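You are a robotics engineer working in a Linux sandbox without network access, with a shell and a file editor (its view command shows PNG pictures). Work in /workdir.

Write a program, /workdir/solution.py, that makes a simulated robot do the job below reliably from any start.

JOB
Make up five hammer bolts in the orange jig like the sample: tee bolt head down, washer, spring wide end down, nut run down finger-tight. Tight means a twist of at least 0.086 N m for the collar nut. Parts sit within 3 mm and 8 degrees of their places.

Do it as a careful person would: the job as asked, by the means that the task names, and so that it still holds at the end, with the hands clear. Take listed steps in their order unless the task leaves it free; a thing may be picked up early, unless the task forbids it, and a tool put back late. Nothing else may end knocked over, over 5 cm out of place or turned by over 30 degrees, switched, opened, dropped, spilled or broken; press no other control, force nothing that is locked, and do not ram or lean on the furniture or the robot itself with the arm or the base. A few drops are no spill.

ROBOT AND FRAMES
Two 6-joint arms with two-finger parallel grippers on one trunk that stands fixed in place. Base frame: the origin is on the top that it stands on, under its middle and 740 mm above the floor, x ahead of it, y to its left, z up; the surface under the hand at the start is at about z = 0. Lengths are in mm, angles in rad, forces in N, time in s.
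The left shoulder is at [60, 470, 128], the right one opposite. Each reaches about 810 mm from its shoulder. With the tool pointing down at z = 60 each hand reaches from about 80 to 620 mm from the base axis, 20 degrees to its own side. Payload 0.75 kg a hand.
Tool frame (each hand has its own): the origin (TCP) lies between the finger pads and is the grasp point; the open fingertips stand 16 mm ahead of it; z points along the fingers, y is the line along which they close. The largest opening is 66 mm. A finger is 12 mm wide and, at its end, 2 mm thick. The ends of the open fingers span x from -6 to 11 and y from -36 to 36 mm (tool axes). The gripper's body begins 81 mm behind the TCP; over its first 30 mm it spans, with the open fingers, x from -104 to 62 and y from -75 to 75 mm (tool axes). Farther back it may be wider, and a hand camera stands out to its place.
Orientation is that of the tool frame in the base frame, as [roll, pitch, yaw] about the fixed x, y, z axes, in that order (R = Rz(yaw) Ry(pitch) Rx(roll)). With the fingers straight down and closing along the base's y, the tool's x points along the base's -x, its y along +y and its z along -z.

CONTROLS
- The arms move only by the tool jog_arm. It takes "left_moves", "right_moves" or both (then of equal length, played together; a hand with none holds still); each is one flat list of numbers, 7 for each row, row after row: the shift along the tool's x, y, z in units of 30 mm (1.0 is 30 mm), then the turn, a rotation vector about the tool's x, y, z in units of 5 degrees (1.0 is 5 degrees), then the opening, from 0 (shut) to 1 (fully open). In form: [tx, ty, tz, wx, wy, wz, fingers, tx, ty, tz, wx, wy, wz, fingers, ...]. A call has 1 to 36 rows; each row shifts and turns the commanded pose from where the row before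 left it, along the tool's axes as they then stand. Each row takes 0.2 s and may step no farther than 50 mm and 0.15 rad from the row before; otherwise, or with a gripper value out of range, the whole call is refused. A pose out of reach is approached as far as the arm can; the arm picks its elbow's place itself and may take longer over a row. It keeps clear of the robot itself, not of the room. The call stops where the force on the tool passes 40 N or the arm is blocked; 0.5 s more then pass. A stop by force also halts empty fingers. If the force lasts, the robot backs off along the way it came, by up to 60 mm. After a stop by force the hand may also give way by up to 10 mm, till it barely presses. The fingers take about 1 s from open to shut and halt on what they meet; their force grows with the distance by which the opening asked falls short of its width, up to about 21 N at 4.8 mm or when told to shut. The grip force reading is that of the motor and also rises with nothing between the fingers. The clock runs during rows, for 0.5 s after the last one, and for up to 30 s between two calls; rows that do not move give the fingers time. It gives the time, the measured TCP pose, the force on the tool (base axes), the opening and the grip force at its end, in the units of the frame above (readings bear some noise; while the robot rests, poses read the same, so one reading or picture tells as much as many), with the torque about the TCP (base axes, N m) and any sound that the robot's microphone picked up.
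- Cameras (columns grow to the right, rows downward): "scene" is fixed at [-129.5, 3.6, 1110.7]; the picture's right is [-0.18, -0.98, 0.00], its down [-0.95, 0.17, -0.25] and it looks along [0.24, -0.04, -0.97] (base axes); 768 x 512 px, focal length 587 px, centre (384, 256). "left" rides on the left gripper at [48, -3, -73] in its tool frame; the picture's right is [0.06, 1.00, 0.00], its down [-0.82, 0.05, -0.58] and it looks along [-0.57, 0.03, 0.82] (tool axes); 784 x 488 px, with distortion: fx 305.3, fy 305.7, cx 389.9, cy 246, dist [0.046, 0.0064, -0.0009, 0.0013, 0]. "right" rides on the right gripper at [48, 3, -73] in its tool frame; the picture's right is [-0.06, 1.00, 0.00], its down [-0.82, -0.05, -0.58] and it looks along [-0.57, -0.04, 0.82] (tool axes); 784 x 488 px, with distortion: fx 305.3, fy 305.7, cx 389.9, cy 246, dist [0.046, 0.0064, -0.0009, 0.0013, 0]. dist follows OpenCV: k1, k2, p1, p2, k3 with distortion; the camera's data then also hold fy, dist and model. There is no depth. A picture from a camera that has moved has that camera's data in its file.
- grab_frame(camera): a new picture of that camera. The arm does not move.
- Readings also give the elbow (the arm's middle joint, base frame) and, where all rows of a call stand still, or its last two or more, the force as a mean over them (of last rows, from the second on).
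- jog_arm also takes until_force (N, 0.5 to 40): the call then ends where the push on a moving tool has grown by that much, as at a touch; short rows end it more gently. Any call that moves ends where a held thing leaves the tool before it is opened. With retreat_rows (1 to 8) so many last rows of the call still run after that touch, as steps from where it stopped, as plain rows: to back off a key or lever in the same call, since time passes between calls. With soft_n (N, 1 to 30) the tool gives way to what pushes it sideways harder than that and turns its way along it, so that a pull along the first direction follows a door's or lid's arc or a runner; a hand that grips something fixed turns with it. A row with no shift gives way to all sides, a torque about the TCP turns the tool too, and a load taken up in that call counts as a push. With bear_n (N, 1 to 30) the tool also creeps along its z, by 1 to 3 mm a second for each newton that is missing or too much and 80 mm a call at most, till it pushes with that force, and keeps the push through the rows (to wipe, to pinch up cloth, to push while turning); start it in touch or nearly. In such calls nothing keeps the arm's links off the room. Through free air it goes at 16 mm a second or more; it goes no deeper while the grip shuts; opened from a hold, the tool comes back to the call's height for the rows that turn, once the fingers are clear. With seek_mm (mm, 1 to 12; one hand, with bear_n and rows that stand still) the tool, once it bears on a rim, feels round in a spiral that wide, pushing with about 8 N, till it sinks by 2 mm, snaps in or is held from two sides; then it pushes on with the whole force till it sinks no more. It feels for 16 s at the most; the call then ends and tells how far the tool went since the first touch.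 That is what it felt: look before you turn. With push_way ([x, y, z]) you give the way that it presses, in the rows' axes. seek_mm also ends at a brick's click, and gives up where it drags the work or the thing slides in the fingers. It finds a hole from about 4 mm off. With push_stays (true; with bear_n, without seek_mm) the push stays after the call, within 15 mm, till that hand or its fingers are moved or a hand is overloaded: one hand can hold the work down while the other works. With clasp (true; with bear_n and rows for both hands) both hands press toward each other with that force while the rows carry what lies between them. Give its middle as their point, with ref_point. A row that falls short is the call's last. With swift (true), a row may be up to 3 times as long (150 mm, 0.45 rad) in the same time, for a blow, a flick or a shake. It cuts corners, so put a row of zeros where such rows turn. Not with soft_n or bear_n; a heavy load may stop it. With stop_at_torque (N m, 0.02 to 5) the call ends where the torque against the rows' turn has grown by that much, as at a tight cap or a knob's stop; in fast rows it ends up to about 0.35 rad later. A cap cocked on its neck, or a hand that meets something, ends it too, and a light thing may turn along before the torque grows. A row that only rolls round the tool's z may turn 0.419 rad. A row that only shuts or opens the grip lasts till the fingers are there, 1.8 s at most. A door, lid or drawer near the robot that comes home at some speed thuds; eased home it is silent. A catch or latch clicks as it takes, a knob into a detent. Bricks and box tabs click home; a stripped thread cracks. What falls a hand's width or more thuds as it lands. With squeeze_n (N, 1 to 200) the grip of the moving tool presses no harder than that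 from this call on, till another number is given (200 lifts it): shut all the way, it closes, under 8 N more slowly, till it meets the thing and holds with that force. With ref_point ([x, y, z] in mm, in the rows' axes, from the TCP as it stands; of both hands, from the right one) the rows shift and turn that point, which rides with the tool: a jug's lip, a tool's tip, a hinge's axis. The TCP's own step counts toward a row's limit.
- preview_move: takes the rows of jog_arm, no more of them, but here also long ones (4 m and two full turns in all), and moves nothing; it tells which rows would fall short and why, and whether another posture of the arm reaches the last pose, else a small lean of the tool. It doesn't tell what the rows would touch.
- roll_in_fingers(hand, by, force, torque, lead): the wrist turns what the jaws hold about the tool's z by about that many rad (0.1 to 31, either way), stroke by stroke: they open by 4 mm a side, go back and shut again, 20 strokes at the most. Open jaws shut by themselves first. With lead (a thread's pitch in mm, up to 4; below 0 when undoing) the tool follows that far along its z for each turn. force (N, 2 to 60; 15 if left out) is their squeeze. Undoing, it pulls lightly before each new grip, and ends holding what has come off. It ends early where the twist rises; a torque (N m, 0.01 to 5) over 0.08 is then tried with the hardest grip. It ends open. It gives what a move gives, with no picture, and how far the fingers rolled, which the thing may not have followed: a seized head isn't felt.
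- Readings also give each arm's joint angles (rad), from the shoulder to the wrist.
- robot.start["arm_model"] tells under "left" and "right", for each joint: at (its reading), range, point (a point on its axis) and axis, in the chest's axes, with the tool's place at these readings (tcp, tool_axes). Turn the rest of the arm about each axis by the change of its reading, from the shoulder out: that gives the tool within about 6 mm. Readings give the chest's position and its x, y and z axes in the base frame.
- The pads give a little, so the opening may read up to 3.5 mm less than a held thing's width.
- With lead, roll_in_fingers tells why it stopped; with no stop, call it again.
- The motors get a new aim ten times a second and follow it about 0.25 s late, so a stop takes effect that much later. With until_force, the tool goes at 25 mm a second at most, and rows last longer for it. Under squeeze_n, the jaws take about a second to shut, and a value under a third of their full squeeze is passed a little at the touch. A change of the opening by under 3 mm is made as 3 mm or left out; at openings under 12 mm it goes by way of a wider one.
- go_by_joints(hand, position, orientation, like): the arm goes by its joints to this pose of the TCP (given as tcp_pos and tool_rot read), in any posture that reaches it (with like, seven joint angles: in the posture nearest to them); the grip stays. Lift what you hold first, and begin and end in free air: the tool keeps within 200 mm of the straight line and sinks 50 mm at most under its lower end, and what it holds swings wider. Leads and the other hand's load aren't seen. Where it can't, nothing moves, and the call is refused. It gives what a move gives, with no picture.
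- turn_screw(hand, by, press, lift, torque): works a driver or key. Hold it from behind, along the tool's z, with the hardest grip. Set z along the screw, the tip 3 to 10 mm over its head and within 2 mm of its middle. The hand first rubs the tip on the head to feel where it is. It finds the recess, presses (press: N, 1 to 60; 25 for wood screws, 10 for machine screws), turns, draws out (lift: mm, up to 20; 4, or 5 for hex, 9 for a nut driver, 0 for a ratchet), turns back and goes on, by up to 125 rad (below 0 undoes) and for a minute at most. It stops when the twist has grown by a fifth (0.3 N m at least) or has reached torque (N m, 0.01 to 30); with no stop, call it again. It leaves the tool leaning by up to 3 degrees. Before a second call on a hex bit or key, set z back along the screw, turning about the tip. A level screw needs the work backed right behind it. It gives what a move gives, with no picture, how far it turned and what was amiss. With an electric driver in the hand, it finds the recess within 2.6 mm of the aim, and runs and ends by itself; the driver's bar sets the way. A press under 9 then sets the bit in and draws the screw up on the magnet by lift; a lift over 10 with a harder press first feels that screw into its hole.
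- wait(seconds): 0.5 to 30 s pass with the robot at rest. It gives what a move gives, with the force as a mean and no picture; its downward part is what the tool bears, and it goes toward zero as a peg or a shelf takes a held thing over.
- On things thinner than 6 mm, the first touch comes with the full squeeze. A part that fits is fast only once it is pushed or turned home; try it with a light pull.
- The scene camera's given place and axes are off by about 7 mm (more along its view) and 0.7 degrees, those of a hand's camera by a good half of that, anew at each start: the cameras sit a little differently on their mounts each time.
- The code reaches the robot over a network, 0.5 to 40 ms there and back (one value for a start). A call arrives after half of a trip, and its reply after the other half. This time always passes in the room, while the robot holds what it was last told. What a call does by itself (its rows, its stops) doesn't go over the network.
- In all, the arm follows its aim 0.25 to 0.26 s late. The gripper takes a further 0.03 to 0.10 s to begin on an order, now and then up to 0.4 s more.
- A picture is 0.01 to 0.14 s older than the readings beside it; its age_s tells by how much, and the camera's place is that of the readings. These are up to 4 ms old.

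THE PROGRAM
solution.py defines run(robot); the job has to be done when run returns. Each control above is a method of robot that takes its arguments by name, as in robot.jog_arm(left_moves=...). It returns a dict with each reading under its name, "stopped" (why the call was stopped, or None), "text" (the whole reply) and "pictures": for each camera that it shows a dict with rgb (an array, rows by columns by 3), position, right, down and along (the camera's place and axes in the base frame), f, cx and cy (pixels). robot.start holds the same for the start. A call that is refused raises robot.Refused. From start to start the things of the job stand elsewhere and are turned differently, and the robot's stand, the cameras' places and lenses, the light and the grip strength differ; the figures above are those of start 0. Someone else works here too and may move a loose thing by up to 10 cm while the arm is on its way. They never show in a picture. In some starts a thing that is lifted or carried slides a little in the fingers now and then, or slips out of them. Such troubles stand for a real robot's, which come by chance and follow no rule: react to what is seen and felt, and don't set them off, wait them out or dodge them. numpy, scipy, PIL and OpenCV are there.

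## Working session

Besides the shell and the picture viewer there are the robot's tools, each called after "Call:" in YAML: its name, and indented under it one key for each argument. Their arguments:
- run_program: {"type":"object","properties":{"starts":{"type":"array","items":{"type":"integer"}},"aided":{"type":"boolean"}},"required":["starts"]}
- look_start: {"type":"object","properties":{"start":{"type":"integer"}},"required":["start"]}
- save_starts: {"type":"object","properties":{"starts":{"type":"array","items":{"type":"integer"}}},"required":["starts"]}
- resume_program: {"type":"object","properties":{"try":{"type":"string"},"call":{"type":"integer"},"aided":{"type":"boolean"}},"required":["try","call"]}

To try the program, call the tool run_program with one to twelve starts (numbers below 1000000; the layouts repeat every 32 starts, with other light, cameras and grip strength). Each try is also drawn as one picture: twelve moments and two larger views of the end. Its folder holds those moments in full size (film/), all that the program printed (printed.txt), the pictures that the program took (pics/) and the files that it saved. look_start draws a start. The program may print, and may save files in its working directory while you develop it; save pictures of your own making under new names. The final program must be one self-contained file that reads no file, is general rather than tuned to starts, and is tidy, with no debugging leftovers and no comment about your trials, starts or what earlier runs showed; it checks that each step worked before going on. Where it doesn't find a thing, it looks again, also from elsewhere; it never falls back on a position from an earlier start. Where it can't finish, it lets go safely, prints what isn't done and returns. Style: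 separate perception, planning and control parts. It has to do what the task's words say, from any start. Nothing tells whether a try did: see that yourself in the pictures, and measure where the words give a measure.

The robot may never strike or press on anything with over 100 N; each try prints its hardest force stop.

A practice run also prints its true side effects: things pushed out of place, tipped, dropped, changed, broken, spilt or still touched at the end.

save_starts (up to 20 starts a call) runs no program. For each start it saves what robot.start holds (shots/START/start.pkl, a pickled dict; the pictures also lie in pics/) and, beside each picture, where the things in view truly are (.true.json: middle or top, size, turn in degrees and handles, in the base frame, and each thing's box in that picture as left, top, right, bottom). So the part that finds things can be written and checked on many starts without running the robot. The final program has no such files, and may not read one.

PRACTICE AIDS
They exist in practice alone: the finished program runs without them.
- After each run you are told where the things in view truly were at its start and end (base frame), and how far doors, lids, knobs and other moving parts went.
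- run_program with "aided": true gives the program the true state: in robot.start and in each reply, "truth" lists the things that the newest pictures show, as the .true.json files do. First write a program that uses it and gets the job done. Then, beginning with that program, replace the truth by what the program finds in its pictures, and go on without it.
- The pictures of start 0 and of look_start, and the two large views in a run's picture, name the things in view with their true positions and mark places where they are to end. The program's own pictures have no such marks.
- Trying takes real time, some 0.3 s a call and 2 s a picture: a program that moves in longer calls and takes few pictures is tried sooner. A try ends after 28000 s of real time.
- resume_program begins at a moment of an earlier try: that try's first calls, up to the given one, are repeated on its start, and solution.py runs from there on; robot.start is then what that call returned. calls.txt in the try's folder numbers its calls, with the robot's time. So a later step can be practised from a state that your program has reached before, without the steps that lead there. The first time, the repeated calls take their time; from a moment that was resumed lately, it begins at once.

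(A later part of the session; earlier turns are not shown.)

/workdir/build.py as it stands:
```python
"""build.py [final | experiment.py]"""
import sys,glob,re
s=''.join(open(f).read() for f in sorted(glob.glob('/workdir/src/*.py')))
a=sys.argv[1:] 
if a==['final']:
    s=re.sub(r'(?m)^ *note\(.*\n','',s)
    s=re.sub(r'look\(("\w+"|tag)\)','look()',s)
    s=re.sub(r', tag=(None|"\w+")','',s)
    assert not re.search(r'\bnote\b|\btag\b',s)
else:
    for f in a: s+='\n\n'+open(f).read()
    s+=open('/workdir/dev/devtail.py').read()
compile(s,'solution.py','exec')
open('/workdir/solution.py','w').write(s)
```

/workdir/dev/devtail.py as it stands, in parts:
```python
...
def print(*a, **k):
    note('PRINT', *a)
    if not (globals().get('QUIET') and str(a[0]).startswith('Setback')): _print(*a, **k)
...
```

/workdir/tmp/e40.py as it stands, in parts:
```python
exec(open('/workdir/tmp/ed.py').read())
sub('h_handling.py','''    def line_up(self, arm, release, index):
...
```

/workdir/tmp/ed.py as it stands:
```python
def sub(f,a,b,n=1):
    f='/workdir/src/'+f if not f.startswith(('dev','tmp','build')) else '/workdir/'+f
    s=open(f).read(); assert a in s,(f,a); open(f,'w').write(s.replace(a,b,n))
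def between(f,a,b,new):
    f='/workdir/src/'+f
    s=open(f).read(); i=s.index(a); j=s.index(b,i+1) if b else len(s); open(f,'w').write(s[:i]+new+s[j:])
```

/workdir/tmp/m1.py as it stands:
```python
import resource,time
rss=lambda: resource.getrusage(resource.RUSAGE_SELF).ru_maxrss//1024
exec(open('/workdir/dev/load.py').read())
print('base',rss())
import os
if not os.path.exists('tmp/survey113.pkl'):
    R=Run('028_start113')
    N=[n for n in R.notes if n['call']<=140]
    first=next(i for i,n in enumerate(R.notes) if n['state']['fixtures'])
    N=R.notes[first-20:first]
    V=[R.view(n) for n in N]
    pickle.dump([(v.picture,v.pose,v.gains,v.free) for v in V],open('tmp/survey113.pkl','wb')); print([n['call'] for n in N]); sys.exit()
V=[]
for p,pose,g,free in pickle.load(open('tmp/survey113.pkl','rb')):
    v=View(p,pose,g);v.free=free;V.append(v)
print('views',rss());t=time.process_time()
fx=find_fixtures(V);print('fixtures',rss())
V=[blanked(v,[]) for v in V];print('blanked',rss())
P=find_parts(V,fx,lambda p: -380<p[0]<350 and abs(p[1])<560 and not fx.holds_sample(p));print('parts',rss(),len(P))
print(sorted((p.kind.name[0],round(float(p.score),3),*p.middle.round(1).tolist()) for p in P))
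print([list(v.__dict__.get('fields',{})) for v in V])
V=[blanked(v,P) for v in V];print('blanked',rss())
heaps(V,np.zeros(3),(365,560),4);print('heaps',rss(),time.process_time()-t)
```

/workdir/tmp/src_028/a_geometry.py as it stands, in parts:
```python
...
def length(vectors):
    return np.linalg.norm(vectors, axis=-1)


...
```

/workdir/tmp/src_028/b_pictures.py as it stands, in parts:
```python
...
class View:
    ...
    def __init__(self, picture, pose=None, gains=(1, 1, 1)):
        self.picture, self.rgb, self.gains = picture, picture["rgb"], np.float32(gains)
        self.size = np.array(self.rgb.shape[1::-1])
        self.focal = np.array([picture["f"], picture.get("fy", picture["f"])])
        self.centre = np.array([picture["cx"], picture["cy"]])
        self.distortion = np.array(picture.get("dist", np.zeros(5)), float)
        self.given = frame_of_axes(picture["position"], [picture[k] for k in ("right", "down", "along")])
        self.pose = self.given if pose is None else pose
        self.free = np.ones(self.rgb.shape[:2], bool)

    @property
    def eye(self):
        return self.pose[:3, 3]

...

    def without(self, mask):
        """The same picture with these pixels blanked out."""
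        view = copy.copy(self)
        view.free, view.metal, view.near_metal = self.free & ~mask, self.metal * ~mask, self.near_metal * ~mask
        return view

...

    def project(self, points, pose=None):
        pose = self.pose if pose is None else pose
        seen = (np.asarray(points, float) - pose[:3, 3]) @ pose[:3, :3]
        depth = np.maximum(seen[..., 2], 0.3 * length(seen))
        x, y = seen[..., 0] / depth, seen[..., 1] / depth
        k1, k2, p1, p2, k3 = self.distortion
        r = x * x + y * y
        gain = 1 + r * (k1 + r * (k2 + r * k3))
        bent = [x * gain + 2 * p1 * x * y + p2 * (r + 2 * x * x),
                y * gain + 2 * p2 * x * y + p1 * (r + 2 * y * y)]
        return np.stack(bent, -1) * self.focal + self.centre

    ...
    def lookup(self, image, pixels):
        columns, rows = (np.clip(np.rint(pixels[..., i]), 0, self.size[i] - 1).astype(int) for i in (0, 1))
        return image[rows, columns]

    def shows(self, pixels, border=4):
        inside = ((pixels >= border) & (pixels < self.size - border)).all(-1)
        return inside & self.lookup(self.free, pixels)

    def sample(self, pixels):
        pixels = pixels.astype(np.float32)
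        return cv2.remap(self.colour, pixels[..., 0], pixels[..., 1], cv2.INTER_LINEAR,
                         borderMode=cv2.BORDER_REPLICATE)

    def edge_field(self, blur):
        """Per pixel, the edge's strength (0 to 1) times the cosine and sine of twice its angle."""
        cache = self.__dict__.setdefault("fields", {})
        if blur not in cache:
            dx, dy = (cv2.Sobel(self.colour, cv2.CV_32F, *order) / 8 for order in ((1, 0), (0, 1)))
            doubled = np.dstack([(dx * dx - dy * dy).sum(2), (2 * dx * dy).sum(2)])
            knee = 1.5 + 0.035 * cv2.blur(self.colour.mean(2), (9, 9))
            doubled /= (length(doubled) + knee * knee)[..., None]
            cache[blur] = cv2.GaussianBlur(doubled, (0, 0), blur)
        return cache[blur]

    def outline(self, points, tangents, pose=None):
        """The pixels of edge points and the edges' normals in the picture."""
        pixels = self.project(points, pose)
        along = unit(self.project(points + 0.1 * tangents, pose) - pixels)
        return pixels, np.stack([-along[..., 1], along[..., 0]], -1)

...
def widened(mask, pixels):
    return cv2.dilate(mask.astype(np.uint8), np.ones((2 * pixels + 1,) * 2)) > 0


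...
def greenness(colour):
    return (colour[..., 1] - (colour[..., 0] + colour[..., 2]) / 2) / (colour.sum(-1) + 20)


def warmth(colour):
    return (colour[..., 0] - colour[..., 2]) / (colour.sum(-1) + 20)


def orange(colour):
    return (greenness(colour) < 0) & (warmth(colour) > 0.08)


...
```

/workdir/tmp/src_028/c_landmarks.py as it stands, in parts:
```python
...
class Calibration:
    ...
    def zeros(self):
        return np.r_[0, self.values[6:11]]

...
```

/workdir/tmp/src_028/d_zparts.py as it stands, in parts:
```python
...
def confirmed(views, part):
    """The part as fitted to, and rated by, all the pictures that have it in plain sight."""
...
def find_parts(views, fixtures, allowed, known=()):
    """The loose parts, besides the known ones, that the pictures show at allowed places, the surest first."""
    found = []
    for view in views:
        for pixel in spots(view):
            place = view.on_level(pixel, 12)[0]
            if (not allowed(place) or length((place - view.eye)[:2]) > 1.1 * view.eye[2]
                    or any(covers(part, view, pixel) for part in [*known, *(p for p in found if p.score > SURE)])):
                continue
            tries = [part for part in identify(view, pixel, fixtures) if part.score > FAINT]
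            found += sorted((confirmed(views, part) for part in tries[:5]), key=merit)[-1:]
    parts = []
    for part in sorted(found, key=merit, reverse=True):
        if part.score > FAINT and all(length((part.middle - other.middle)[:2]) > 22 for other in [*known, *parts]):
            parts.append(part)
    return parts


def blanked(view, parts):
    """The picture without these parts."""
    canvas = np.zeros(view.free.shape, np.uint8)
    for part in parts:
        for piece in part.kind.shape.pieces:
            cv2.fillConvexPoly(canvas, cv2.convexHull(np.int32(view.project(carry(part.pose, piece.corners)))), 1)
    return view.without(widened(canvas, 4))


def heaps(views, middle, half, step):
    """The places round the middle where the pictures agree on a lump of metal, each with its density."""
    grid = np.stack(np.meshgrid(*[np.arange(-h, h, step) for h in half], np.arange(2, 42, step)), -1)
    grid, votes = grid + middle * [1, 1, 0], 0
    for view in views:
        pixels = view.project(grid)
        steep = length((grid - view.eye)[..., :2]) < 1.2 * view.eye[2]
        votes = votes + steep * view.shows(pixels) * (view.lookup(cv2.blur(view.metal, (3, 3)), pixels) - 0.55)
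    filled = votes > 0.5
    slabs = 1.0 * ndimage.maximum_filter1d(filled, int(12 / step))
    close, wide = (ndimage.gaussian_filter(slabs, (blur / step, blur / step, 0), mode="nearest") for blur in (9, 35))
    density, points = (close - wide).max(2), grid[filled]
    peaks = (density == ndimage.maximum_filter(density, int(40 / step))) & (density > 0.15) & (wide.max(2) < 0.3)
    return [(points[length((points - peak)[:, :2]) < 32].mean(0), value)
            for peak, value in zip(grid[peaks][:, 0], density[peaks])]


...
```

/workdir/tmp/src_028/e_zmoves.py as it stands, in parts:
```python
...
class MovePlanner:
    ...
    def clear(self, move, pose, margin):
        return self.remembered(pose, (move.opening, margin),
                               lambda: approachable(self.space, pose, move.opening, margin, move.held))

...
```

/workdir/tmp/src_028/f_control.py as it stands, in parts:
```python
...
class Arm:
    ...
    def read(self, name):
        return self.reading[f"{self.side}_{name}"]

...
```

```bash
cd /workdir && grep -n "\.colour\|edge_field\|\.metal\|near_metal\|\.sample(" src/* | grep -v "^src/b_pictures"; sed -n 1,60p src/a_geometry.py
```

```text
src/c_landmarks.py:36:    mask = orange(view.colour) & view.free
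src/c_landmarks.py:108:    table = np.clip(greenness(view.colour) / 0.05, 0, 1)
src/d_tfixtures.py:82:        colours = view.lookup(view.colour, pixels)
src/d_zparts.py:28:    merits = view.agreement(moved, normals, blur) * view.lookup(view.near_metal, moved) - 0.15
src/d_zparts.py:48:    agreement = view.agreement(pixels, normals, 0.6) * view.lookup(view.near_metal, pixels)
src/d_zparts.py:61:    inside, metal = canvas * view.free[window], view.metal[window]
src/d_zparts.py:93:    edgy = cv2.dilate(length(view.edge_field(0.6)), np.ones((int(6 * scale) + 1,) * 2)) > 0.5
src/d_zparts.py:94:    metal = cv2.morphologyEx(view.metal, cv2.MORPH_OPEN, np.ones((2, 2))) * edgy
src/d_zparts.py:95:    density = cv2.GaussianBlur(metal, (0, 0), 11 * scale) - 0.7 * cv2.blur(view.metal, (int(70 * scale),) * 2)
src/d_zparts.py:190:        votes = votes + steep * view.shows(pixels) * (view.lookup(cv2.blur(view.metal, (3, 3)), pixels) - 0.55)
src/d_zparts.py:256:        ridges = cv2.Canny(np.uint8(view.colour.clip(0, 255)), 25, 50, L2gradient=True) > 0
src/d_zparts.py:260:        doubled = view.lookup(view.edge_field(0.6), pixels)
import contextlib
import copy
import itertools
import re
from dataclasses import dataclass, field, replace
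from functools import cache, cached_property

import cv2
import numpy as np
from scipy import ndimage
from scipy.spatial.transform import Rotation

# =============================================================================
# Geometry
# =============================================================================

X, Y, Z = np.eye(3)
POINTING_DOWN = np.diag([-1.0, 1.0, -1.0])
DEGREE = np.pi / 180
POSE_STEPS = np.array([0.01] * 3 + [1e-4] * 3)


def turn(vector):
    return cv2.Rodrigues(np.array(vector, float))[0]


def turn_vector(rotation):
    return Rotation.from_matrix(rotation).as_rotvec()


def frame(position=(0, 0, 0), rotation=np.eye(3)):
    pose = np.eye(4)
    pose[:3, :3], pose[:3, 3] = rotation, position
    return pose


def frame_of_axes(position, axes):
    return frame(position, Rotation.from_matrix(np.transpose(axes)).as_matrix())


def inverse(pose):
    return frame(-pose[:3, 3] @ pose[:3, :3], pose[:3, :3].T)


def carry(pose, points):
    return np.asarray(points, float) @ pose[:3, :3].T + pose[:3, 3]


def shifted(pose, shift):
    return frame(pose[:3, 3] + shift, pose[:3, :3])


def nudged(pose, step):
    """The pose shifted by step[:3] and turned about its own origin by step[3:]."""
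    return frame(pose[:3, 3] + step[:3], turn(step[3:]) @ pose[:3, :3])


def difference(pose, other):
    """The step that nudges the other pose into this one."""
    return np.r_[pose[:3, 3] - other[:3, 3], turn_vector(pose[:3, :3] @ other[:3, :3].T)]
```

```bash
cd /workdir && cat > tmp/e41.py <<'EOF'
exec(open('/workdir/tmp/ed.py').read())
f='b_pictures.py'
between(f,'    def without(self, mask):','    def project(','''    def blank(self, mask):
        """Takes these pixels out of account."""
        self.near_metal[mask] = self.metal[mask] = 0
        self.free = self.free & ~mask

    @cached_property
    def levels(self):
        """The balanced picture in fixed point; the red of overexposed orange is made up from its green and blue."""
        red, green, blue = np.moveaxis(self.rgb * self.gains, 2, 0)
        clipped = (self.rgb[..., 0] > 248) & (green > 1.2 * blue)
        red = np.maximum(red, clipped * (green + 1.4 * (green - blue)))
        return np.uint16(cv2.GaussianBlur(np.dstack([red, green, blue]), (0, 0), 0.7) / LEVEL)

    @property
    def colour(self):
        return self.levels * LEVEL

    @cached_property
    def metal(self):
        """Per pixel, from 0 to 1: greyer, yellower or brighter than the table nearby, and not wood or orange."""
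        colour = self.colour
        green, warm, light = greenness(colour), warmth(colour), colour[..., 1]
        table = (green > 0.05) & (warm < 0.01) & self.free
        sums = np.dstack([green, warm, light, table]) * table[..., None]
        sums = cv2.GaussianBlur(cv2.resize(sums, None, fx=1 / 8, fy=1 / 8, interpolation=cv2.INTER_AREA), (0, 0), 4)
        sums = cv2.resize(sums, tuple(self.size.tolist())) + 0.02 * np.float32([0.065, -0.04, np.median(light), 1])
        table_green, table_warm, table_light = np.moveaxis(sums[..., :3] / sums[..., 3:], 2, 0)
        unlike = np.max([(0.85 - green / table_green) / 0.17, (warm - table_warm - 0.014) / 0.018,
                         (light / table_light - 1.25) / 0.2], axis=0)
        seam = widened(table, 2) & widened(warm > 0.13, 2)
        return np.clip(np.minimum(unlike, (0.13 - warm) / 0.05), 0, 1) * self.free * ~seam

    @cached_property
    def near_metal(self):
        return np.float16(cv2.dilate(self.metal, np.ones((5, 5))))

''')
sub(f,'''        return cv2.remap(self.colour, pixels[..., 0], pixels[..., 1], cv2.INTER_LINEAR,
                         borderMode=cv2.BORDER_REPLICATE)''','''        return LEVEL * cv2.remap(self.levels, pixels[..., 0], pixels[..., 1], cv2.INTER_LINEAR,
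                                 borderMode=cv2.BORDER_REPLICATE)''')
between(f,'        cache = self.__dict__.setdefault','    def outline(','''        if blur not in self.fields:
            colour = self.colour
            dx, dy = (cv2.Sobel(colour, cv2.CV_32F, *order) / 8 for order in ((1, 0), (0, 1)))
            doubled = np.dstack([(dx * dx - dy * dy).sum(2), (2 * dx * dy).sum(2)])
            knee = 1.5 + 0.035 * cv2.blur(colour.mean(2), (9, 9))
            doubled /= (length(doubled) + knee * knee)[..., None]
            self.fields[blur] = np.float16(cv2.GaussianBlur(doubled, (0, 0), blur))
        return self.fields[blur]

''')
sub(f,'''        self.free = np.ones(self.rgb.shape[:2], bool)
''','''        self.free = np.ones(self.rgb.shape[:2], bool)
        self.fields = {}
''')
sub(f,'''0.89])
''','''0.89])
LEVEL = np.float32(1 / 64)
''')
f='d_zparts.py'
sub(f,'''edgy = cv2.dilate(length(view.edge_field(0.6)), np.ones((int(6 * scale) + 1,) * 2)) > 0.5''','''edgy = cv2.dilate(np.uint8(length(view.edge_field(0.6)) > 0.5), np.ones((int(6 * scale) + 1,) * 2))''')
sub(f,'''    """The picture without these parts."""''','''    """Takes these parts out of the picture, and returns it."""''')
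sub(f,'''    return view.without(widened(canvas, 4))''','''    view.blank(widened(canvas, 4))
    return view''')
sub(f,'''    grid, votes = grid + middle * [1, 1, 0], 0
    for view in views:
        pixels = view.project(grid)
        steep = length((grid - view.eye)[..., :2]) < 1.2 * view.eye[2]
        votes = votes + steep * view.shows(pixels) * (view.lookup(cv2.blur(view.metal, (3, 3)), pixels) - 0.55)
''','''    grid, votes = grid + middle * [1, 1, 0], np.zeros(grid.shape[:3])
    for view in views:
        metal, steep = cv2.blur(view.metal, (3, 3)), length((grid[:, :, 0] - view.eye)[..., :2]) < 1.2 * view.eye[2]
        for level in range(grid.shape[2]):
            pixels = view.project(grid[steep, level])
            votes[steep, level] += view.shows(pixels) * (view.lookup(metal, pixels) - 0.55)
''')
EOF
cat >> tmp/m1.py <<'EOF'
print([(p.round(1).tolist(),round(float(d),3)) for p,d in heaps(V,np.zeros(3),(365,560),4)])
print(V[0].metal.dtype,V[0].colour.dtype,V[0].sample(np.zeros((2,2,2))).dtype)
EOF
python3 tmp/m1.py | tail -3; python3 tmp/e41.py && python3 tmp/m1.py; python3 -c "import numpy; print(numpy.__version__)"
```

```text
heaps 517 41.009390067
[([-38.7, -121.4, 6.3], 0.359), ([221.7, -39.7, 19.2], 0.565), ([226.3, 38.5, 20.2], 0.58), ([176.3, 40.2, 29.5], 0.706), ([213.5, 88.0, 24.1], 0.198), ([-117.7, 217.4, 10.7], 0.223), ([10.9, 218.3, 6.8], 0.228), ([120.9, 218.6, 8.1], 0.283), ([-6.9, 219.2, 8.6], 0.266), ([-273.9, 400.8, 20.7], 0.632), ([120.7, 390.5, 9.2], 0.259), ([-168.7, 442.4, 20.9], 0.639)]
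float32 float32 float32
base 80
views 110
fixtures 195
blanked 245
parts 296 34
[('b', 0.21, -342.2, 29.0, 26.4), ('b', 0.224, -319.2, -426.2, 26.1), ('b', 0.233, -352.1, 6.9, 26.0), ('b', 0.269, -271.1, 47.8, 26.2), ('b', 0.273, -271.1, 3.8, 26.2), ('b', 0.298, 218.0, 72.9, 26.2), ('b', 0.299, 220.9, -75.9, 26.2), ('b', 0.308, -323.0, -468.9, 12.2), ('b', 0.315, -320.6, 493.6, 26.0), ('b', 0.329, -357.5, 46.5, 12.1), ('b', 0.589, -94.6, 133.1, 26.0), ('b', 0.603, -35.2, 274.7, 32.1), ('b', 0.632, -95.2, 304.7, 32.6), ('b', 0.648, -94.8, 364.8, 32.4), ('b', 0.692, -242.1, 321.5, 26.5), ('n', 0.234, 253.5, -32.5, 5.8), ('n', 0.681, 109.8, -267.2, 6.6), ('n', 0.684, 188.4, -258.2, 5.9), ('n', 0.701, 100.7, -319.5, 6.3), ('n', 0.708, 238.3, -335.0, 5.2), ('n', 0.712, 110.4, -127.1, 6.5), ('s', 0.2, -323.2, -399.9, 12.0), ('s', 0.221, 252.0, 25.0, 14.1), ('s', 0.278, 221.7, -1.7, 13.6), ('s', 0.518, -113.0, -172.4, 12.0), ('s', 0.523, -206.5, -210.2, 12.1), ('s', 0.523, -42.4, -235.0, 11.7), ('s', 0.549, 97.7, -202.4, 12.1), ('s', 0.556, 19.8, -408.0, 11.9), ('w', 0.78, 99.3, 274.9, 19.8), ('w', 0.783, 39.5, 245.0, 19.6), ('w', 0.785, 39.4, 364.8, 19.3), ('w', 0.787, 99.3, 334.8, 19.7), ('w', 0.791, 39.5, 304.9, 19.2)]
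[[0.6, 1.5], [0.6, 1.5], [0.6, 1.5], [0.6, 1.5], [0.6, 1.5], [0.6, 1.5], [0.6], [0.6], [0.6], [0.6], [0.6, 1.5], [0.6, 1.5], [0.6, 1.5], [0.6, 1.5], [0.6, 1.5], [0.6, 1.5], [0.6], [0.6, 1.5], [0.6, 1.5], [0.6, 1.5]]
blanked 296
heaps 320 49.560580526
[([-38.7, -121.4, 6.3], 0.359), ([222.0, -39.3, 19.7], 0.55), ([250.1, -12.4, 18.2], 0.315), ([176.3, 40.2, 29.5], 0.709), ([224.3, 39.3, 19.6], 0.566), ([211.2, 91.7, 23.6], 0.163), ([-117.7, 217.4, 10.7], 0.223), ([10.9, 218.3, 6.8], 0.228), ([120.9, 218.6, 8.1], 0.283), ([-6.9, 219.2, 8.6], 0.266), ([-273.9, 400.8, 20.7], 0.632), ([120.7, 390.5, 9.2], 0.259), ([-168.7, 442.4, 20.9], 0.639)]
float32 float32 float32
2.3.5
```

```bash
cd /workdir && cat > tmp/e42.py <<'EOF'
exec(open('/workdir/tmp/ed.py').read())
sub('d_zparts.py','''            found += sorted((confirmed(views, part) for part in tries[:5]), key=merit)[-1:]
''','''            found += sorted((confirmed(views, part) for part in tries[:5]), key=merit)[-1:]
        view.fields.clear()
''')
EOF
python3 tmp/e42.py; python3 tmp/m1.py | cut -c1-150; grep -n "without(" dev/*.py src/* | head; python3 build.py; rm -rf runs/028_start1{12,14,15,16,17,18,19,21,22,32} tmp/src_029; cp -r src tmp/src_029
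(while true; do echo "$(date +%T) $(free -m | awk 'NR==2{print $3,$7}')"; sleep 5; done > tmp/mem.log 2>&1 &) ; sleep 1; cat tmp/mem.log
```

```text
base 79
views 110
fixtures 195
blanked 243
parts 264 34
[('b', 0.21, -342.2, 29.0, 26.4), ('b', 0.224, -319.2, -426.2, 26.1), ('b', 0.233, -352.1, 6.9, 26.0), ('b', 0.269, -271.1, 47.8, 26.2), ('b', 0.273, 
[[0.6], [0.6], [], [0.6], [0.6], [0.6], [], [], [], [], [0.6], [0.6], [0.6], [], [0.6], [], [], [0.6], [], []]
blanked 264
heaps 287 34.220827183
[([-38.7, -121.4, 6.3], 0.359), ([222.0, -39.3, 19.7], 0.55), ([250.1, -12.4, 18.2], 0.315), ([176.3, 40.2, 29.5], 0.709), ([224.3, 39.3, 19.6], 0.566
float32 float32 float32
13:55:47 364 3620
```

Call:
run_program:
  starts: [132,112,114,115,116,117,118,119,120,121,122,123]

```text
start 132: the program ran to its end; ended at 1987 s after 1113 calls; force stops 0; side effects: none; picture: runs/029_start132/film.png
truly, at the start (base frame, mm): tee bolt middle [215.0, 345.0, 32.0], turned -90.0 degrees; wide washer middle [350.0, 345.0, 20.0], turned -90.0 degrees; cone spring middle [127.0, -153.0, 12.0], turned -119.0 degrees; tee bolt middle [215.0, 285.0, 32.0], turned -90.0 degrees; wide washer middle [350.0, 285.0, 20.0], turned -90.0 degrees; cone spring middle [180.0, -310.0, 12.0], turned -45.0 degrees; tee bolt middle [93.0, 145.0, 26.0], turned 125.0 degrees; wide washer middle [350.0, 225.0, 20.0], turned -90.0 degrees; cone spring middle [235.0, -499.0, 12.0], turned 36.0 degrees; tee bolt middle [106.0, 310.0, 26.0], turned 95.0 degrees; wide washer middle [410.0, 315.0, 20.0], turned -90.0 degrees; cone spring middle [294.0, -288.0, 12.0], turned 132.0 degrees; tee bolt middle [275.0, 255.0, 32.0], turned -90.0 degrees; wide washer middle [410.0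, 255.0, 20.0], turned -90.0 degrees; cone spring middle [180.0, -368.0, 12.0], turned -179.0 degrees; collar nut middle [343.0, -222.0, 7.0], turned 105.0 degrees
truly, at the end (base frame, mm): tee bolt middle [310.0, 108.0, 40.0], turned -93.0 degrees; wide washer middle [310.0, 44.0, 27.0], turned -124.0 degrees; cone spring middle [310.0, 108.0, 40.0], turned 175.0 degrees; tee bolt middle [310.0, 44.0, 40.0], turned -93.0 degrees; wide washer middle [310.0, 108.0, 27.0], turned -133.0 degrees; cone spring middle [310.0, -147.0, 40.0], turned -38.0 degrees; tee bolt middle [310.0, -84.0, 40.0], turned 87.0 degrees; wide washer middle [311.0, -147.0, 27.0], turned -169.0 degrees; cone spring middle [310.0, 44.0, 40.0], turned 126.0 degrees; tee bolt middle [310.0, -148.0, 40.0], turned 87.0 degrees; wide washer middle [309.0, -20.0, 27.0], turned -137.0 degrees; cone spring middle [311.0, -85.0, 40.0], turned 157.0 degrees; tee bolt middle [310.0, -19.0, 40.0], turned -93.0 degrees; wide washer middle [309.0, -85.0, 27.0], turned -108.0 degrees; cone spring middle [310.0, -20.0, 40.0], turned -161.0 degrees; collar nut middle [310.0, 44.0, 58.0], turned 104.0 degrees
All five hammer bolts are made up.
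calls 1113 cpu 194 wall 1599

start 112: the program ran to its end; ended at 2000 s after 1145 calls; force stops 0; side effects: none; picture: runs/029_start112/film.png
truly, at the start (base frame, mm): tee bolt middle [215.0, 345.0, 32.0], turned -90.0 degrees; wide washer middle [350.0, 345.0, 20.0], turned -90.0 degrees; cone spring middle [134.0, -180.0, 12.0], turned -112.0 degrees; tee bolt middle [215.0, 285.0, 32.0], turned -90.0 degrees; wide washer middle [350.0, 285.0, 20.0], turned -90.0 degrees; cone spring middle [156.0, -331.0, 12.0], turned -16.0 degrees; tee bolt middle [148.0, 111.0, 26.0], turned 38.0 degrees; wide washer middle [350.0, 225.0, 20.0], turned -90.0 degrees; cone spring middle [99.0, -297.0, 12.0], turned 25.0 degrees; tee bolt middle [275.0, 315.0, 32.0], turned -90.0 degrees; wide washer middle [410.0, 315.0, 20.0], turned -90.0 degrees; cone spring middle [247.0, -221.0, 12.0], turned 137.0 degrees; tee bolt middle [275.0, 255.0, 32.0], turned -90.0 degrees; wide washer middle [410.0, 255.0, 20.0], turned -90.0 degrees; cone spring middle [232.0, -279.0, 12.0], turned 163.0 degrees; collar nut middle [449.0, -164.0, 7.0], turned 89.0 degrees
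truly, at the end (base frame, mm): tee bolt middle [310.0, 108.0, 40.0], turned -93.0 degrees; wide washer middle [309.0, 43.0, 27.0], turned -118.0 degrees; cone spring middle [309.0, 44.0, 40.0], turned -115.0 degrees; tee bolt middle [310.0, -20.0, 40.0], turned -93.0 degrees; wide washer middle [310.0, 107.0, 27.0], turned -118.0 degrees; cone spring middle [311.0, -148.0, 40.0], turned -29.0 degrees; tee bolt middle [310.0, -148.0, 40.0], turned 87.0 degrees; wide washer middle [310.0, -148.0, 27.0], turned -143.0 degrees; cone spring middle [310.0, -84.0, 40.0], turned 10.0 degrees; tee bolt middle [310.0, 44.0, 40.0], turned -93.0 degrees; wide washer middle [310.0, -20.0, 27.0], turned -120.0 degrees; cone spring middle [310.0, 108.0, 40.0], turned -167.0 degrees; tee bolt middle [310.0, -84.0, 40.0], turned -93.0 degrees; wide washer middle [310.0, -85.0, 27.0], turned -109.0 degrees; cone spring middle [309.0, -20.0, 40.0], turned -180.0 degrees; collar nut middle [310.0, -84.0, 58.0], turned 42.0 degrees
Setback: a washer slipped out of the fingers.
All five hammer bolts are made up.
calls 1145 cpu 177 wall 1570

start 114: the program ran to its end; ended at 1993 s after 1159 calls; force stops 0; side effects: none; picture: runs/029_start114/film.png
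truly, at the start (base frame, mm): tee bolt middle [165.0, 345.0, 32.0], turned -90.0 degrees; wide washer middle [300.0, 345.0, 20.0], turned -90.0 degrees; cone spring middle [32.0, -226.0, 12.0], turned -55.0 degrees; tee bolt middle [165.0, 285.0, 32.0], turned -90.0 degrees; wide washer middle [300.0, 285.0, 20.0], turned -90.0 degrees; cone spring middle [144.0, -299.0, 12.0], turned -31.0 degrees; tee bolt middle [204.0, 140.0, 26.0], turned -142.0 degrees; wide washer middle [300.0, 225.0, 20.0], turned -90.0 degrees; cone spring middle [52.0, -336.0, 12.0], turned 50.0 degrees; tee bolt middle [64.0, 257.0, 26.0], turned 118.0 degrees; wide washer middle [360.0, 315.0, 20.0], turned -90.0 degrees; cone spring middle [116.0, -229.0, 12.0], turned 129.0 degrees; tee bolt middle [225.0, 255.0, 32.0], turned -90.0 degrees; wide washer middle [360.0, 255.0, 20.0], turned -90.0 degrees; cone spring middle [136.0, -360.0, 12.0], turned 177.0 degrees; collar nut middle [283.0, -225.0, 7.0], turned 108.0 degrees
truly, at the end (base frame, mm): tee bolt middle [260.0, -148.0, 40.0], turned -93.0 degrees; wide washer middle [260.0, 108.0, 27.0], turned -111.0 degrees; cone spring middle [260.0, -149.0, 40.0], turned -109.0 degrees; tee bolt middle [260.0, 45.0, 40.0], turned -93.0 degrees; wide washer middle [260.0, 45.0, 27.0], turned -104.0 degrees; cone spring middle [260.0, 43.0, 40.0], turned -41.0 degrees; tee bolt middle [260.0, -83.0, 40.0], turned -93.0 degrees; wide washer middle [261.0, -19.0, 27.0], turned -126.0 degrees; cone spring middle [259.0, 108.0, 40.0], turned -153.0 degrees; tee bolt middle [260.0, 108.0, 40.0], turned 87.0 degrees; wide washer middle [260.0, -148.0, 27.0], turned 133.0 degrees; cone spring middle [260.0, -84.0, 40.0], turned 122.0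 degrees; tee bolt middle [260.0, -19.0, 40.0], turned -93.0 degrees; wide washer middle [261.0, -83.0, 27.0], turned -101.0 degrees; cone spring middle [260.0, -19.0, 40.0], turned -170.0 degrees; collar nut middle [260.0, -19.0, 58.0], turned 105.0 degrees
Setback: the spring has gone from between the fingers.
All five hammer bolts are made up.
calls 1159 cpu 182 wall 1581

start 115: the program ran to its end; ended at 2048 s after 1201 calls; force stops 0; side effects: none; picture: runs/029_start115/film.png
truly, at the start (base frame, mm): tee bolt middle [215.0, 345.0, 32.0], turned -90.0 degrees; wide washer middle [350.0, 345.0, 20.0], turned -90.0 degrees; cone spring middle [146.0, -275.0, 12.0], turned -98.0 degrees; tee bolt middle [215.0, 285.0, 32.0], turned -90.0 degrees; wide washer middle [350.0, 285.0, 20.0], turned -90.0 degrees; cone spring middle [334.0, -357.0, 12.0], turned -10.0 degrees; tee bolt middle [87.0, 147.0, 26.0], turned 113.0 degrees; wide washer middle [350.0, 225.0, 20.0], turned -90.0 degrees; cone spring middle [109.0, -341.0, 12.0], turned 26.0 degrees; tee bolt middle [275.0, 315.0, 32.0], turned -90.0 degrees; wide washer middle [410.0, 315.0, 20.0], turned -90.0 degrees; cone spring middle [344.0, -292.0, 12.0], turned 152.0 degrees; tee bolt middle [275.0, 255.0, 32.0], turned -90.0 degrees; wide washer middle [410.0, 255.0, 20.0], turned -90.0 degrees; cone spring middle [283.0, -269.0, 12.0], turned 168.0 degrees; collar nut middle [463.0, -182.0, 7.0], turned 80.0 degrees
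truly, at the end (base frame, mm): tee bolt middle [310.0, 108.0, 40.0], turned -93.0 degrees; wide washer middle [310.0, 108.0, 27.0], turned -138.0 degrees; cone spring middle [310.0, -148.0, 40.0], turned -101.0 degrees; tee bolt middle [310.0, 44.0, 40.0], turned -93.0 degrees; wide washer middle [309.0, 44.0, 27.0], turned -133.0 degrees; cone spring middle [310.0, 44.0, 40.0], turned 16.0 degrees; tee bolt middle [310.0, -148.0, 40.0], turned 87.0 degrees; wide washer middle [310.0, -83.0, 27.0], turned -134.0 degrees; cone spring middle [310.0, -21.0, 40.0], turned 14.0 degrees; tee bolt middle [310.0, -19.0, 40.0], turned -93.0 degrees; wide washer middle [310.0, -20.0, 27.0], turned -125.0 degrees; cone spring middle [310.0, 109.0, 40.0], turned -142.0 degrees; tee bolt middle [310.0, -84.0, 40.0], turned -93.0 degrees; wide washer middle [310.0, -148.0, 27.0], turned -74.0 degrees; cone spring middle [311.0, -84.0, 40.0], turned -174.0 degrees; collar nut middle [310.0, -148.0, 58.0], turned 168.0 degrees
All five hammer bolts are made up.
calls 1201 cpu 172 wall 1580

start 116: the program ran to its end; ended at 1913 s after 1103 calls; force stops 0; side effects: none; picture: runs/029_start116/film.png
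truly, at the start (base frame, mm): tee bolt middle [215.0, 345.0, 32.0], turned -90.0 degrees; wide washer middle [350.0, 345.0, 20.0], turned -90.0 degrees; cone spring middle [122.0, -149.0, 12.0], turned -82.0 degrees; tee bolt middle [215.0, 285.0, 32.0], turned -90.0 degrees; wide washer middle [350.0, 285.0, 20.0], turned -90.0 degrees; cone spring middle [234.0, -208.0, 12.0], turned -33.0 degrees; tee bolt middle [85.0, 191.0, 26.0], turned -9.0 degrees; wide washer middle [350.0, 225.0, 20.0], turned -90.0 degrees; cone spring middle [187.0, -391.0, 12.0], turned 64.0 degrees; tee bolt middle [275.0, 315.0, 32.0], turned -90.0 degrees; wide washer middle [410.0, 315.0, 20.0], turned -90.0 degrees; cone spring middle [253.0, -276.0, 12.0], turned 88.0 degrees; tee bolt middle [275.0, 255.0, 32.0], turned -90.0 degrees; wide washer middle [410.0, 255.0, 20.0], turned -90.0 degrees; cone spring middle [361.0, -341.0, 12.0], turned 165.0 degrees; collar nut middle [414.0, -182.0, 7.0], turned -73.0 degrees
truly, at the end (base frame, mm): tee bolt middle [310.0, 109.0, 40.0], turned -93.0 degrees; wide washer middle [310.0, 44.0, 27.0], turned -132.0 degrees; cone spring middle [310.0, 44.0, 40.0], turned -105.0 degrees; tee bolt middle [310.0, 44.0, 40.0], turned -93.0 degrees; wide washer middle [310.0, 109.0, 27.0], turned -135.0 degrees; cone spring middle [310.0, -149.0, 40.0], turned -33.0 degrees; tee bolt middle [310.0, -84.0, 40.0], turned -93.0 degrees; wide washer middle [311.0, -147.0, 27.0], turned -150.0 degrees; cone spring middle [310.0, -86.0, 40.0], turned 81.0 degrees; tee bolt middle [310.0, -20.0, 40.0], turned -93.0 degrees; wide washer middle [310.0, -21.0, 27.0], turned -126.0 degrees; cone spring middle [311.0, -20.0, 40.0], turned 92.0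 degrees; tee bolt middle [310.0, -148.0, 40.0], turned -93.0 degrees; wide washer middle [310.0, -85.0, 27.0], turned -140.0 degrees; cone spring middle [310.0, 109.0, 40.0], turned -169.0 degrees; collar nut middle [310.0, -148.0, 58.0], turned -76.0 degrees
All five hammer bolts are made up.
calls 1103 cpu 170 wall 1514

start 117: the program ran to its end; ended at 1943 s after 1147 calls; force stops 0; side effects: none; picture: runs/029_start117/film.png
truly, at the start (base frame, mm): tee bolt middle [215.0, 445.0, 32.0], turned -90.0 degrees; wide washer middle [350.0, 445.0, 20.0], turned -90.0 degrees; cone spring middle [193.0, -49.0, 12.0], turned -124.0 degrees; tee bolt middle [215.0, 385.0, 32.0], turned -90.0 degrees; wide washer middle [350.0, 385.0, 20.0], turned -90.0 degrees; cone spring middle [248.0, -119.0, 12.0], turned -50.0 degrees; tee bolt middle [215.0, 325.0, 32.0], turned -90.0 degrees; wide washer middle [350.0, 325.0, 20.0], turned -90.0 degrees; cone spring middle [165.0, -285.0, 12.0], turned 61.0 degrees; tee bolt middle [275.0, 415.0, 32.0], turned -90.0 degrees; wide washer middle [410.0, 415.0, 20.0], turned -90.0 degrees; cone spring middle [144.0, -133.0, 12.0], turned 115.0 degrees; tee bolt middle [275.0, 355.0, 32.0], turned -90.0 degrees; wide washer middle [410.0, 355.0, 20.0], turned -90.0 degrees; cone spring middle [267.0, -219.0, 12.0], turned -159.0 degrees; collar nut middle [378.0, -94.0, 7.0], turned 79.0 degrees
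truly, at the end (base frame, mm): tee bolt middle [310.0, -48.0, 40.0], turned -93.0 degrees; wide washer middle [311.0, 208.0, 27.0], turned -159.0 degrees; cone spring middle [310.0, 208.0, 40.0], turned -109.0 degrees; tee bolt middle [310.0, 208.0, 40.0], turned -93.0 degrees; wide washer middle [310.0, 144.0, 27.0], turned -136.0 degrees; cone spring middle [309.0, 144.0, 40.0], turned 150.0 degrees; tee bolt middle [310.0, 17.0, 40.0], turned -93.0 degrees; wide washer middle [311.0, 80.0, 27.0], turned -133.0 degrees; tee bolt middle [310.0, 144.0, 40.0], turned -93.0 degrees; wide washer middle [310.0, 16.0, 27.0], turned -152.0 degrees; cone spring middle [311.0, 80.0, 40.0], turned 76.0 degrees; tee bolt middle [310.0, 80.0, 40.0], turned -93.0 degrees; wide washer middle [310.0, -49.0, 27.0], turned -139.0 degrees; cone spring middle [310.0, 17.0, 40.0], turned -137.0 degrees; collar nut middle [310.0, 17.0, 58.0], turned 46.0 degrees; collar nut middle [310.0, 208.0, 58.0], turned 164.0 degrees
All five hammer bolts are made up.
calls 1147 cpu 174 wall 1508

start 118: the program ran to its end; ended at 2346 s after 1260 calls; force stops 0; side effects: none; picture: runs/029_start118/film.png
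truly, at the start (base frame, mm): tee bolt middle [215.0, 345.0, 32.0], turned -90.0 degrees; wide washer middle [350.0, 345.0, 20.0], turned -90.0 degrees; cone spring middle [167.0, -147.0, 12.0], turned -56.0 degrees; tee bolt middle [215.0, 285.0, 32.0], turned -90.0 degrees; wide washer middle [350.0, 285.0, 20.0], turned -90.0 degrees; cone spring middle [159.0, -207.0, 12.0], turned 5.0 degrees; tee bolt middle [215.0, 225.0, 32.0], turned -90.0 degrees; wide washer middle [350.0, 225.0, 20.0], turned -90.0 degrees; cone spring middle [204.0, -345.0, 12.0], turned 13.0 degrees; tee bolt middle [275.0, 315.0, 32.0], turned -90.0 degrees; wide washer middle [410.0, 315.0, 20.0], turned -90.0 degrees; cone spring middle [344.0, -253.0, 12.0], turned 112.0 degrees; tee bolt middle [150.0, 194.0, 6.0], turned 128.0 degrees; wide washer middle [410.0, 255.0, 20.0], turned -90.0 degrees; cone spring middle [309.0, -327.0, 12.0], turned -158.0 degrees; collar nut middle [418.0, -210.0, 7.0], turned 73.0 degrees
truly, at the end (base frame, mm): tee bolt middle [310.0, 108.0, 40.0], turned -93.0 degrees; wide washer middle [309.0, 108.0, 27.0], turned -120.0 degrees; cone spring middle [311.0, -20.0, 40.0], turned -55.0 degrees; tee bolt middle [310.0, -83.0, 40.0], turned -93.0 degrees; wide washer middle [309.0, 44.0, 27.0], turned -126.0 degrees; cone spring middle [310.0, -147.0, 40.0], turned -14.0 degrees; tee bolt middle [310.0, -20.0, 40.0], turned -93.0 degrees; wide washer middle [310.0, -148.0, 27.0], turned 114.0 degrees; cone spring middle [310.0, -84.0, 40.0], turned 40.0 degrees; tee bolt middle [310.0, 44.0, 40.0], turned -93.0 degrees; wide washer middle [310.0, -20.0, 27.0], turned -122.0 degrees; cone spring middle [311.0, 108.0, 40.0], turned -179.0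 degrees; tee bolt middle [310.0, -148.0, 40.0], turned 87.0 degrees; wide washer middle [310.0, -84.0, 27.0], turned -116.0 degrees; cone spring middle [311.0, 42.0, 40.0], turned -120.0 degrees; collar nut middle [310.0, -20.0, 58.0], turned 167.0 degrees
Setback: a bolt slipped out of the fingers.
Setback: a bolt slipped out of the fingers.
Setback: a bolt is not where it was seen.
Setback: the bolt has gone from between the fingers.
Setback: the washer has gone from between the fingers.
All five hammer bolts are made up.
calls 1260 cpu 259 wall 1795

start 119: the program ran to its end; ended at 2110 s after 1200 calls; force stops 0; side effects: none; picture: runs/029_start119/film.png
truly, at the start (base frame, mm): tee bolt middle [98.0, 338.0, 26.0], turned 45.0 degrees; wide washer middle [300.0, 395.0, 20.0], turned -90.0 degrees; cone spring middle [170.0, -106.0, 12.0], turned -88.0 degrees; wide washer middle [300.0, 335.0, 20.0], turned -90.0 degrees; cone spring middle [78.0, -260.0, 12.0], turned -56.0 degrees; tee bolt middle [165.0, 275.0, 32.0], turned -90.0 degrees; wide washer middle [300.0, 275.0, 20.0], turned -90.0 degrees; cone spring middle [105.0, -330.0, 12.0], turned 45.0 degrees; tee bolt middle [225.0, 365.0, 32.0], turned -90.0 degrees; wide washer middle [360.0, 365.0, 20.0], turned -90.0 degrees; cone spring middle [197.0, -224.0, 12.0], turned 149.0 degrees; tee bolt middle [225.0, 305.0, 32.0], turned -90.0 degrees; wide washer middle [360.0, 305.0, 20.0], turned -90.0 degrees; cone spring middle [273.0, -321.0, 12.0], turned 175.0 degrees; collar nut middle [297.0, -210.0, 7.0], turned -6.0 degrees; collar nut middle [413.0, -153.0, 7.0], turned 103.0 degrees
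truly, at the end (base frame, mm): tee bolt middle [260.0, -97.0, 40.0], turned -93.0 degrees; wide washer middle [260.0, 157.0, 27.0], turned -129.0 degrees; cone spring middle [260.0, 158.0, 40.0], turned -77.0 degrees; tee bolt middle [260.0, -34.0, 40.0], turned -93.0 degrees; wide washer middle [260.0, 93.0, 27.0], turned -115.0 degrees; cone spring middle [259.0, 29.0, 40.0], turned -98.0 degrees; tee bolt middle [260.0, 94.0, 40.0], turned -93.0 degrees; wide washer middle [260.0, 30.0, 27.0], turned -109.0 degrees; cone spring middle [259.0, -98.0, 40.0], turned 20.0 degrees; tee bolt middle [260.0, 157.0, 40.0], turned -93.0 degrees; wide washer middle [260.0, -97.0, 27.0], turned -134.0 degrees; cone spring middle [260.0, -35.0, 40.0], turned 142.0 degrees; tee bolt middle [260.0, 30.0, 40.0], turned -93.0 degrees; wide washer middle [260.0, -35.0, 27.0], turned -112.0 degrees; cone spring middle [259.0, 93.0, 40.0], turned -169.0 degrees; collar nut middle [260.0, -34.0, 58.0], turned -14.0 degrees
Setback: the hand does not get down to a bolt.
Setback: the hand does not get down to a bolt.
All five hammer bolts are made up.
calls 1200 cpu 221 wall 1641

start 120: the program ran to its end; ended at 2111 s after 1185 calls; force stops 0; side effects: none; picture: runs/029_start120/film.png
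truly, at the start (base frame, mm): tee bolt middle [215.0, 445.0, 32.0], turned -90.0 degrees; wide washer middle [350.0, 445.0, 20.0], turned -90.0 degrees; cone spring middle [329.0, -224.0, 12.0], turned -91.0 degrees; tee bolt middle [215.0, 385.0, 32.0], turned -90.0 degrees; wide washer middle [350.0, 385.0, 20.0], turned -90.0 degrees; cone spring middle [114.0, -127.0, 12.0], turned -46.0 degrees; tee bolt middle [100.0, 219.0, 26.0], turned 34.0 degrees; wide washer middle [350.0, 325.0, 20.0], turned -90.0 degrees; tee bolt middle [275.0, 415.0, 32.0], turned -90.0 degrees; wide washer middle [410.0, 415.0, 20.0], turned -90.0 degrees; cone spring middle [218.0, -151.0, 12.0], turned 92.0 degrees; tee bolt middle [275.0, 355.0, 32.0], turned -90.0 degrees; wide washer middle [410.0, 355.0, 20.0], turned -90.0 degrees; cone spring middle [241.0, -274.0, 12.0], turned 155.0 degrees; collar nut middle [444.0, -101.0, 7.0], turned 83.0 degrees; collar nut middle [360.0, -162.0, 7.0], turned 95.0 degrees
truly, at the end (base frame, mm): tee bolt middle [310.0, 15.0, 40.0], turned -93.0 degrees; wide washer middle [311.0, 208.0, 27.0], turned -160.0 degrees; cone spring middle [310.0, 144.0, 40.0], turned -125.0 degrees; tee bolt middle [310.0, 208.0, 40.0], turned -93.0 degrees; wide washer middle [310.0, 15.0, 27.0], turned -137.0 degrees; cone spring middle [310.0, 208.0, 40.0], turned -4.0 degrees; tee bolt middle [310.0, 144.0, 40.0], turned 87.0 degrees; wide washer middle [310.0, 144.0, 27.0], turned -137.0 degrees; cone spring middle [310.0, -49.0, 40.0], turned 54.0 degrees; tee bolt middle [310.0, -48.0, 40.0], turned -93.0 degrees; wide washer middle [310.0, 80.0, 27.0], turned -137.0 degrees; cone spring middle [309.0, 81.0, 40.0], turned 65.0 degrees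; tee bolt middle [310.0, 80.0, 40.0], turned -93.0 degrees; wide washer middle [309.0, -48.0, 27.0], turned 102.0 degrees; cone spring middle [310.0, 16.0, 40.0], turned 155.0 degrees; collar nut middle [310.0, 208.0, 58.0], turned 161.0 degrees
Setback: the nut is not seen on its bolt.
All five hammer bolts are made up.
calls 1185 cpu 219 wall 1618

start 121: the program ran to its end; ended at 2012 s after 1183 calls; force stops 0; side effects: none; picture: runs/029_start121/film.png
truly, at the start (base frame, mm): wide washer middle [300.0, 345.0, 20.0], turned -90.0 degrees; cone spring middle [103.0, -216.0, 12.0], turned -104.0 degrees; tee bolt middle [165.0, 285.0, 32.0], turned -90.0 degrees; wide washer middle [300.0, 285.0, 20.0], turned -90.0 degrees; cone spring middle [82.0, -279.0, 12.0], turned -54.0 degrees; tee bolt middle [102.0, 76.0, 26.0], turned 143.0 degrees; wide washer middle [300.0, 225.0, 20.0], turned -90.0 degrees; cone spring middle [288.0, -317.0, 12.0], turned 59.0 degrees; tee bolt middle [96.0, 336.0, 26.0], turned 130.0 degrees; wide washer middle [360.0, 315.0, 20.0], turned -90.0 degrees; cone spring middle [208.0, -293.0, 12.0], turned 134.0 degrees; tee bolt middle [225.0, 255.0, 32.0], turned -90.0 degrees; wide washer middle [360.0, 255.0, 20.0], turned -90.0 degrees; collar nut middle [317.0, -234.0, 7.0], turned 61.0 degrees; collar nut middle [390.0, -313.0, 7.0], turned 142.0 degrees; collar nut middle [276.0, -407.0, 7.0], turned 118.0 degrees
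truly, at the end (base frame, mm): tee bolt middle [260.0, -84.0, 40.0], turned -93.0 degrees; wide washer middle [261.0, 109.0, 27.0], turned -135.0 degrees; cone spring middle [260.0, -84.0, 40.0], turned -122.0 degrees; tee bolt middle [260.0, 108.0, 40.0], turned -93.0 degrees; wide washer middle [260.0, 44.0, 27.0], turned -101.0 degrees; cone spring middle [260.0, -149.0, 40.0], turned -81.0 degrees; tee bolt middle [260.0, 44.0, 40.0], turned 87.0 degrees; wide washer middle [260.0, -148.0, 27.0], turned 116.0 degrees; cone spring middle [259.0, 109.0, 40.0], turned 78.0 degrees; tee bolt middle [260.0, -148.0, 40.0], turned 87.0 degrees; wide washer middle [260.0, -20.0, 27.0], turned -132.0 degrees; cone spring middle [261.0, -20.0, 40.0], turned 141.0 degrees; tee bolt middle [260.0, -20.0, 40.0], turned -93.0 degrees; wide washer middle [260.0, -83.0, 27.0], turned -138.0 degrees; cone spring middle [260.0, 43.0, 40.0], turned -136.0 degrees; collar nut middle [260.0, -148.0, 58.0], turned 46.0 degrees
Setback: the left arm was stopped on its way.
Setback: the left arm was stopped on its way.
Setback: the left arm was stopped on its way.
Setback: the left arm was stopped on its way.
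Setback: the left arm was stopped on its way.
All five hammer bolts are made up.
calls 1183 cpu 218 wall 1667

start 122: the program ran to its end; ended at 2062 s after 1172 calls; force stops 0; side effects: none; picture: runs/029_start122/film.png
truly, at the start (base frame, mm): tee bolt middle [30.0, 323.0, 26.0], turned 52.0 degrees; wide washer middle [350.0, 345.0, 20.0], turned -90.0 degrees; cone spring middle [156.0, -186.0, 12.0], turned -126.0 degrees; tee bolt middle [215.0, 285.0, 32.0], turned -90.0 degrees; wide washer middle [350.0, 285.0, 20.0], turned -90.0 degrees; cone spring middle [129.0, -296.0, 12.0], turned 5.0 degrees; tee bolt middle [215.0, 225.0, 32.0], turned -90.0 degrees; wide washer middle [350.0, 225.0, 20.0], turned -90.0 degrees; cone spring middle [191.0, -287.0, 12.0], turned 65.0 degrees; tee bolt middle [275.0, 315.0, 32.0], turned -90.0 degrees; wide washer middle [410.0, 315.0, 20.0], turned -90.0 degrees; cone spring middle [233.0, -214.0, 12.0], turned 98.0 degrees; tee bolt middle [170.0, 81.0, 26.0], turned -126.0 degrees; wide washer middle [410.0, 255.0, 20.0], turned -90.0 degrees; cone spring middle [285.0, -346.0, 12.0], turned 162.0 degrees; collar nut middle [454.0, -250.0, 7.0], turned 110.0 degrees
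truly, at the end (base frame, mm): tee bolt middle [310.0, -148.0, 40.0], turned 87.0 degrees; wide washer middle [310.0, 108.0, 27.0], turned -136.0 degrees; cone spring middle [310.0, -85.0, 40.0], turned -135.0 degrees; tee bolt middle [310.0, 108.0, 40.0], turned -93.0 degrees; wide washer middle [310.0, 45.0, 27.0], turned -133.0 degrees; cone spring middle [310.0, 45.0, 40.0], turned 41.0 degrees; tee bolt middle [310.0, 45.0, 40.0], turned -93.0 degrees; wide washer middle [311.0, -148.0, 27.0], turned -80.0 degrees; cone spring middle [311.0, -148.0, 40.0], turned 70.0 degrees; tee bolt middle [310.0, -20.0, 40.0], turned -93.0 degrees; wide washer middle [310.0, -20.0, 27.0], turned -130.0 degrees; cone spring middle [310.0, -20.0, 40.0], turned 99.0 degrees; tee bolt middle [310.0, -84.0, 40.0], turned 87.0 degrees; wide washer middle [310.0, -85.0, 27.0], turned -130.0 degrees; cone spring middle [310.0, 109.0, 40.0], turned 134.0 degrees; collar nut middle [310.0, -20.0, 58.0], turned 110.0 degrees
All five hammer bolts are made up.
calls 1172 cpu 185 wall 1593

start 123: the program ran to its end; ended at 2066 s after 1165 calls; force stops 0; side effects: none; picture: runs/029_start123/film.png
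truly, at the start (base frame, mm): tee bolt middle [48.0, 302.0, 26.0], turned -116.0 degrees; wide washer middle [350.0, 345.0, 20.0], turned -90.0 degrees; cone spring middle [234.0, -208.0, 12.0], turned -108.0 degrees; tee bolt middle [215.0, 285.0, 32.0], turned -90.0 degrees; wide washer middle [350.0, 285.0, 20.0], turned -90.0 degrees; cone spring middle [127.0, -205.0, 12.0], turned 3.0 degrees; tee bolt middle [117.0, 153.0, 26.0], turned -165.0 degrees; wide washer middle [350.0, 225.0, 20.0], turned -90.0 degrees; cone spring middle [374.0, -373.0, 12.0], turned 65.0 degrees; tee bolt middle [275.0, 315.0, 32.0], turned -90.0 degrees; wide washer middle [410.0, 315.0, 20.0], turned -90.0 degrees; cone spring middle [188.0, -281.0, 12.0], turned 135.0 degrees; tee bolt middle [275.0, 255.0, 32.0], turned -90.0 degrees; wide washer middle [410.0, 255.0, 20.0], turned -90.0 degrees; cone spring middle [249.0, -395.0, 12.0], turned 157.0 degrees; collar nut middle [405.0, -188.0, 7.0], turned 62.0 degrees
truly, at the end (base frame, mm): tee bolt middle [310.0, -148.0, 40.0], turned -93.0 degrees; wide washer middle [310.0, 108.0, 27.0], turned -129.0 degrees; cone spring middle [310.0, 107.0, 40.0], turned -62.0 degrees; tee bolt middle [310.0, 45.0, 40.0], turned -93.0 degrees; wide washer middle [310.0, 44.0, 27.0], turned -121.0 degrees; cone spring middle [310.0, -85.0, 40.0], turned -3.0 degrees; tee bolt middle [310.0, 108.0, 40.0], turned -93.0 degrees; wide washer middle [310.0, -148.0, 27.0], turned -176.0 degrees; cone spring middle [309.0, 45.0, 40.0], turned 116.0 degrees; tee bolt middle [310.0, -20.0, 40.0], turned -93.0 degrees; wide washer middle [310.0, -20.0, 27.0], turned -117.0 degrees; cone spring middle [310.0, -148.0, 40.0], turned 126.0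 degrees; tee bolt middle [310.0, -83.0, 40.0], turned -93.0 degrees; wide washer middle [310.0, -83.0, 27.0], turned -123.0 degrees; cone spring middle [311.0, -22.0, 40.0], turned -156.0 degrees; collar nut middle [310.0, -20.0, 58.0], turned 44.0 degrees
Setback: the spring has gone from between the fingers.
All five hammer bolts are made up.
calls 1165 cpu 217 wall 1622
```

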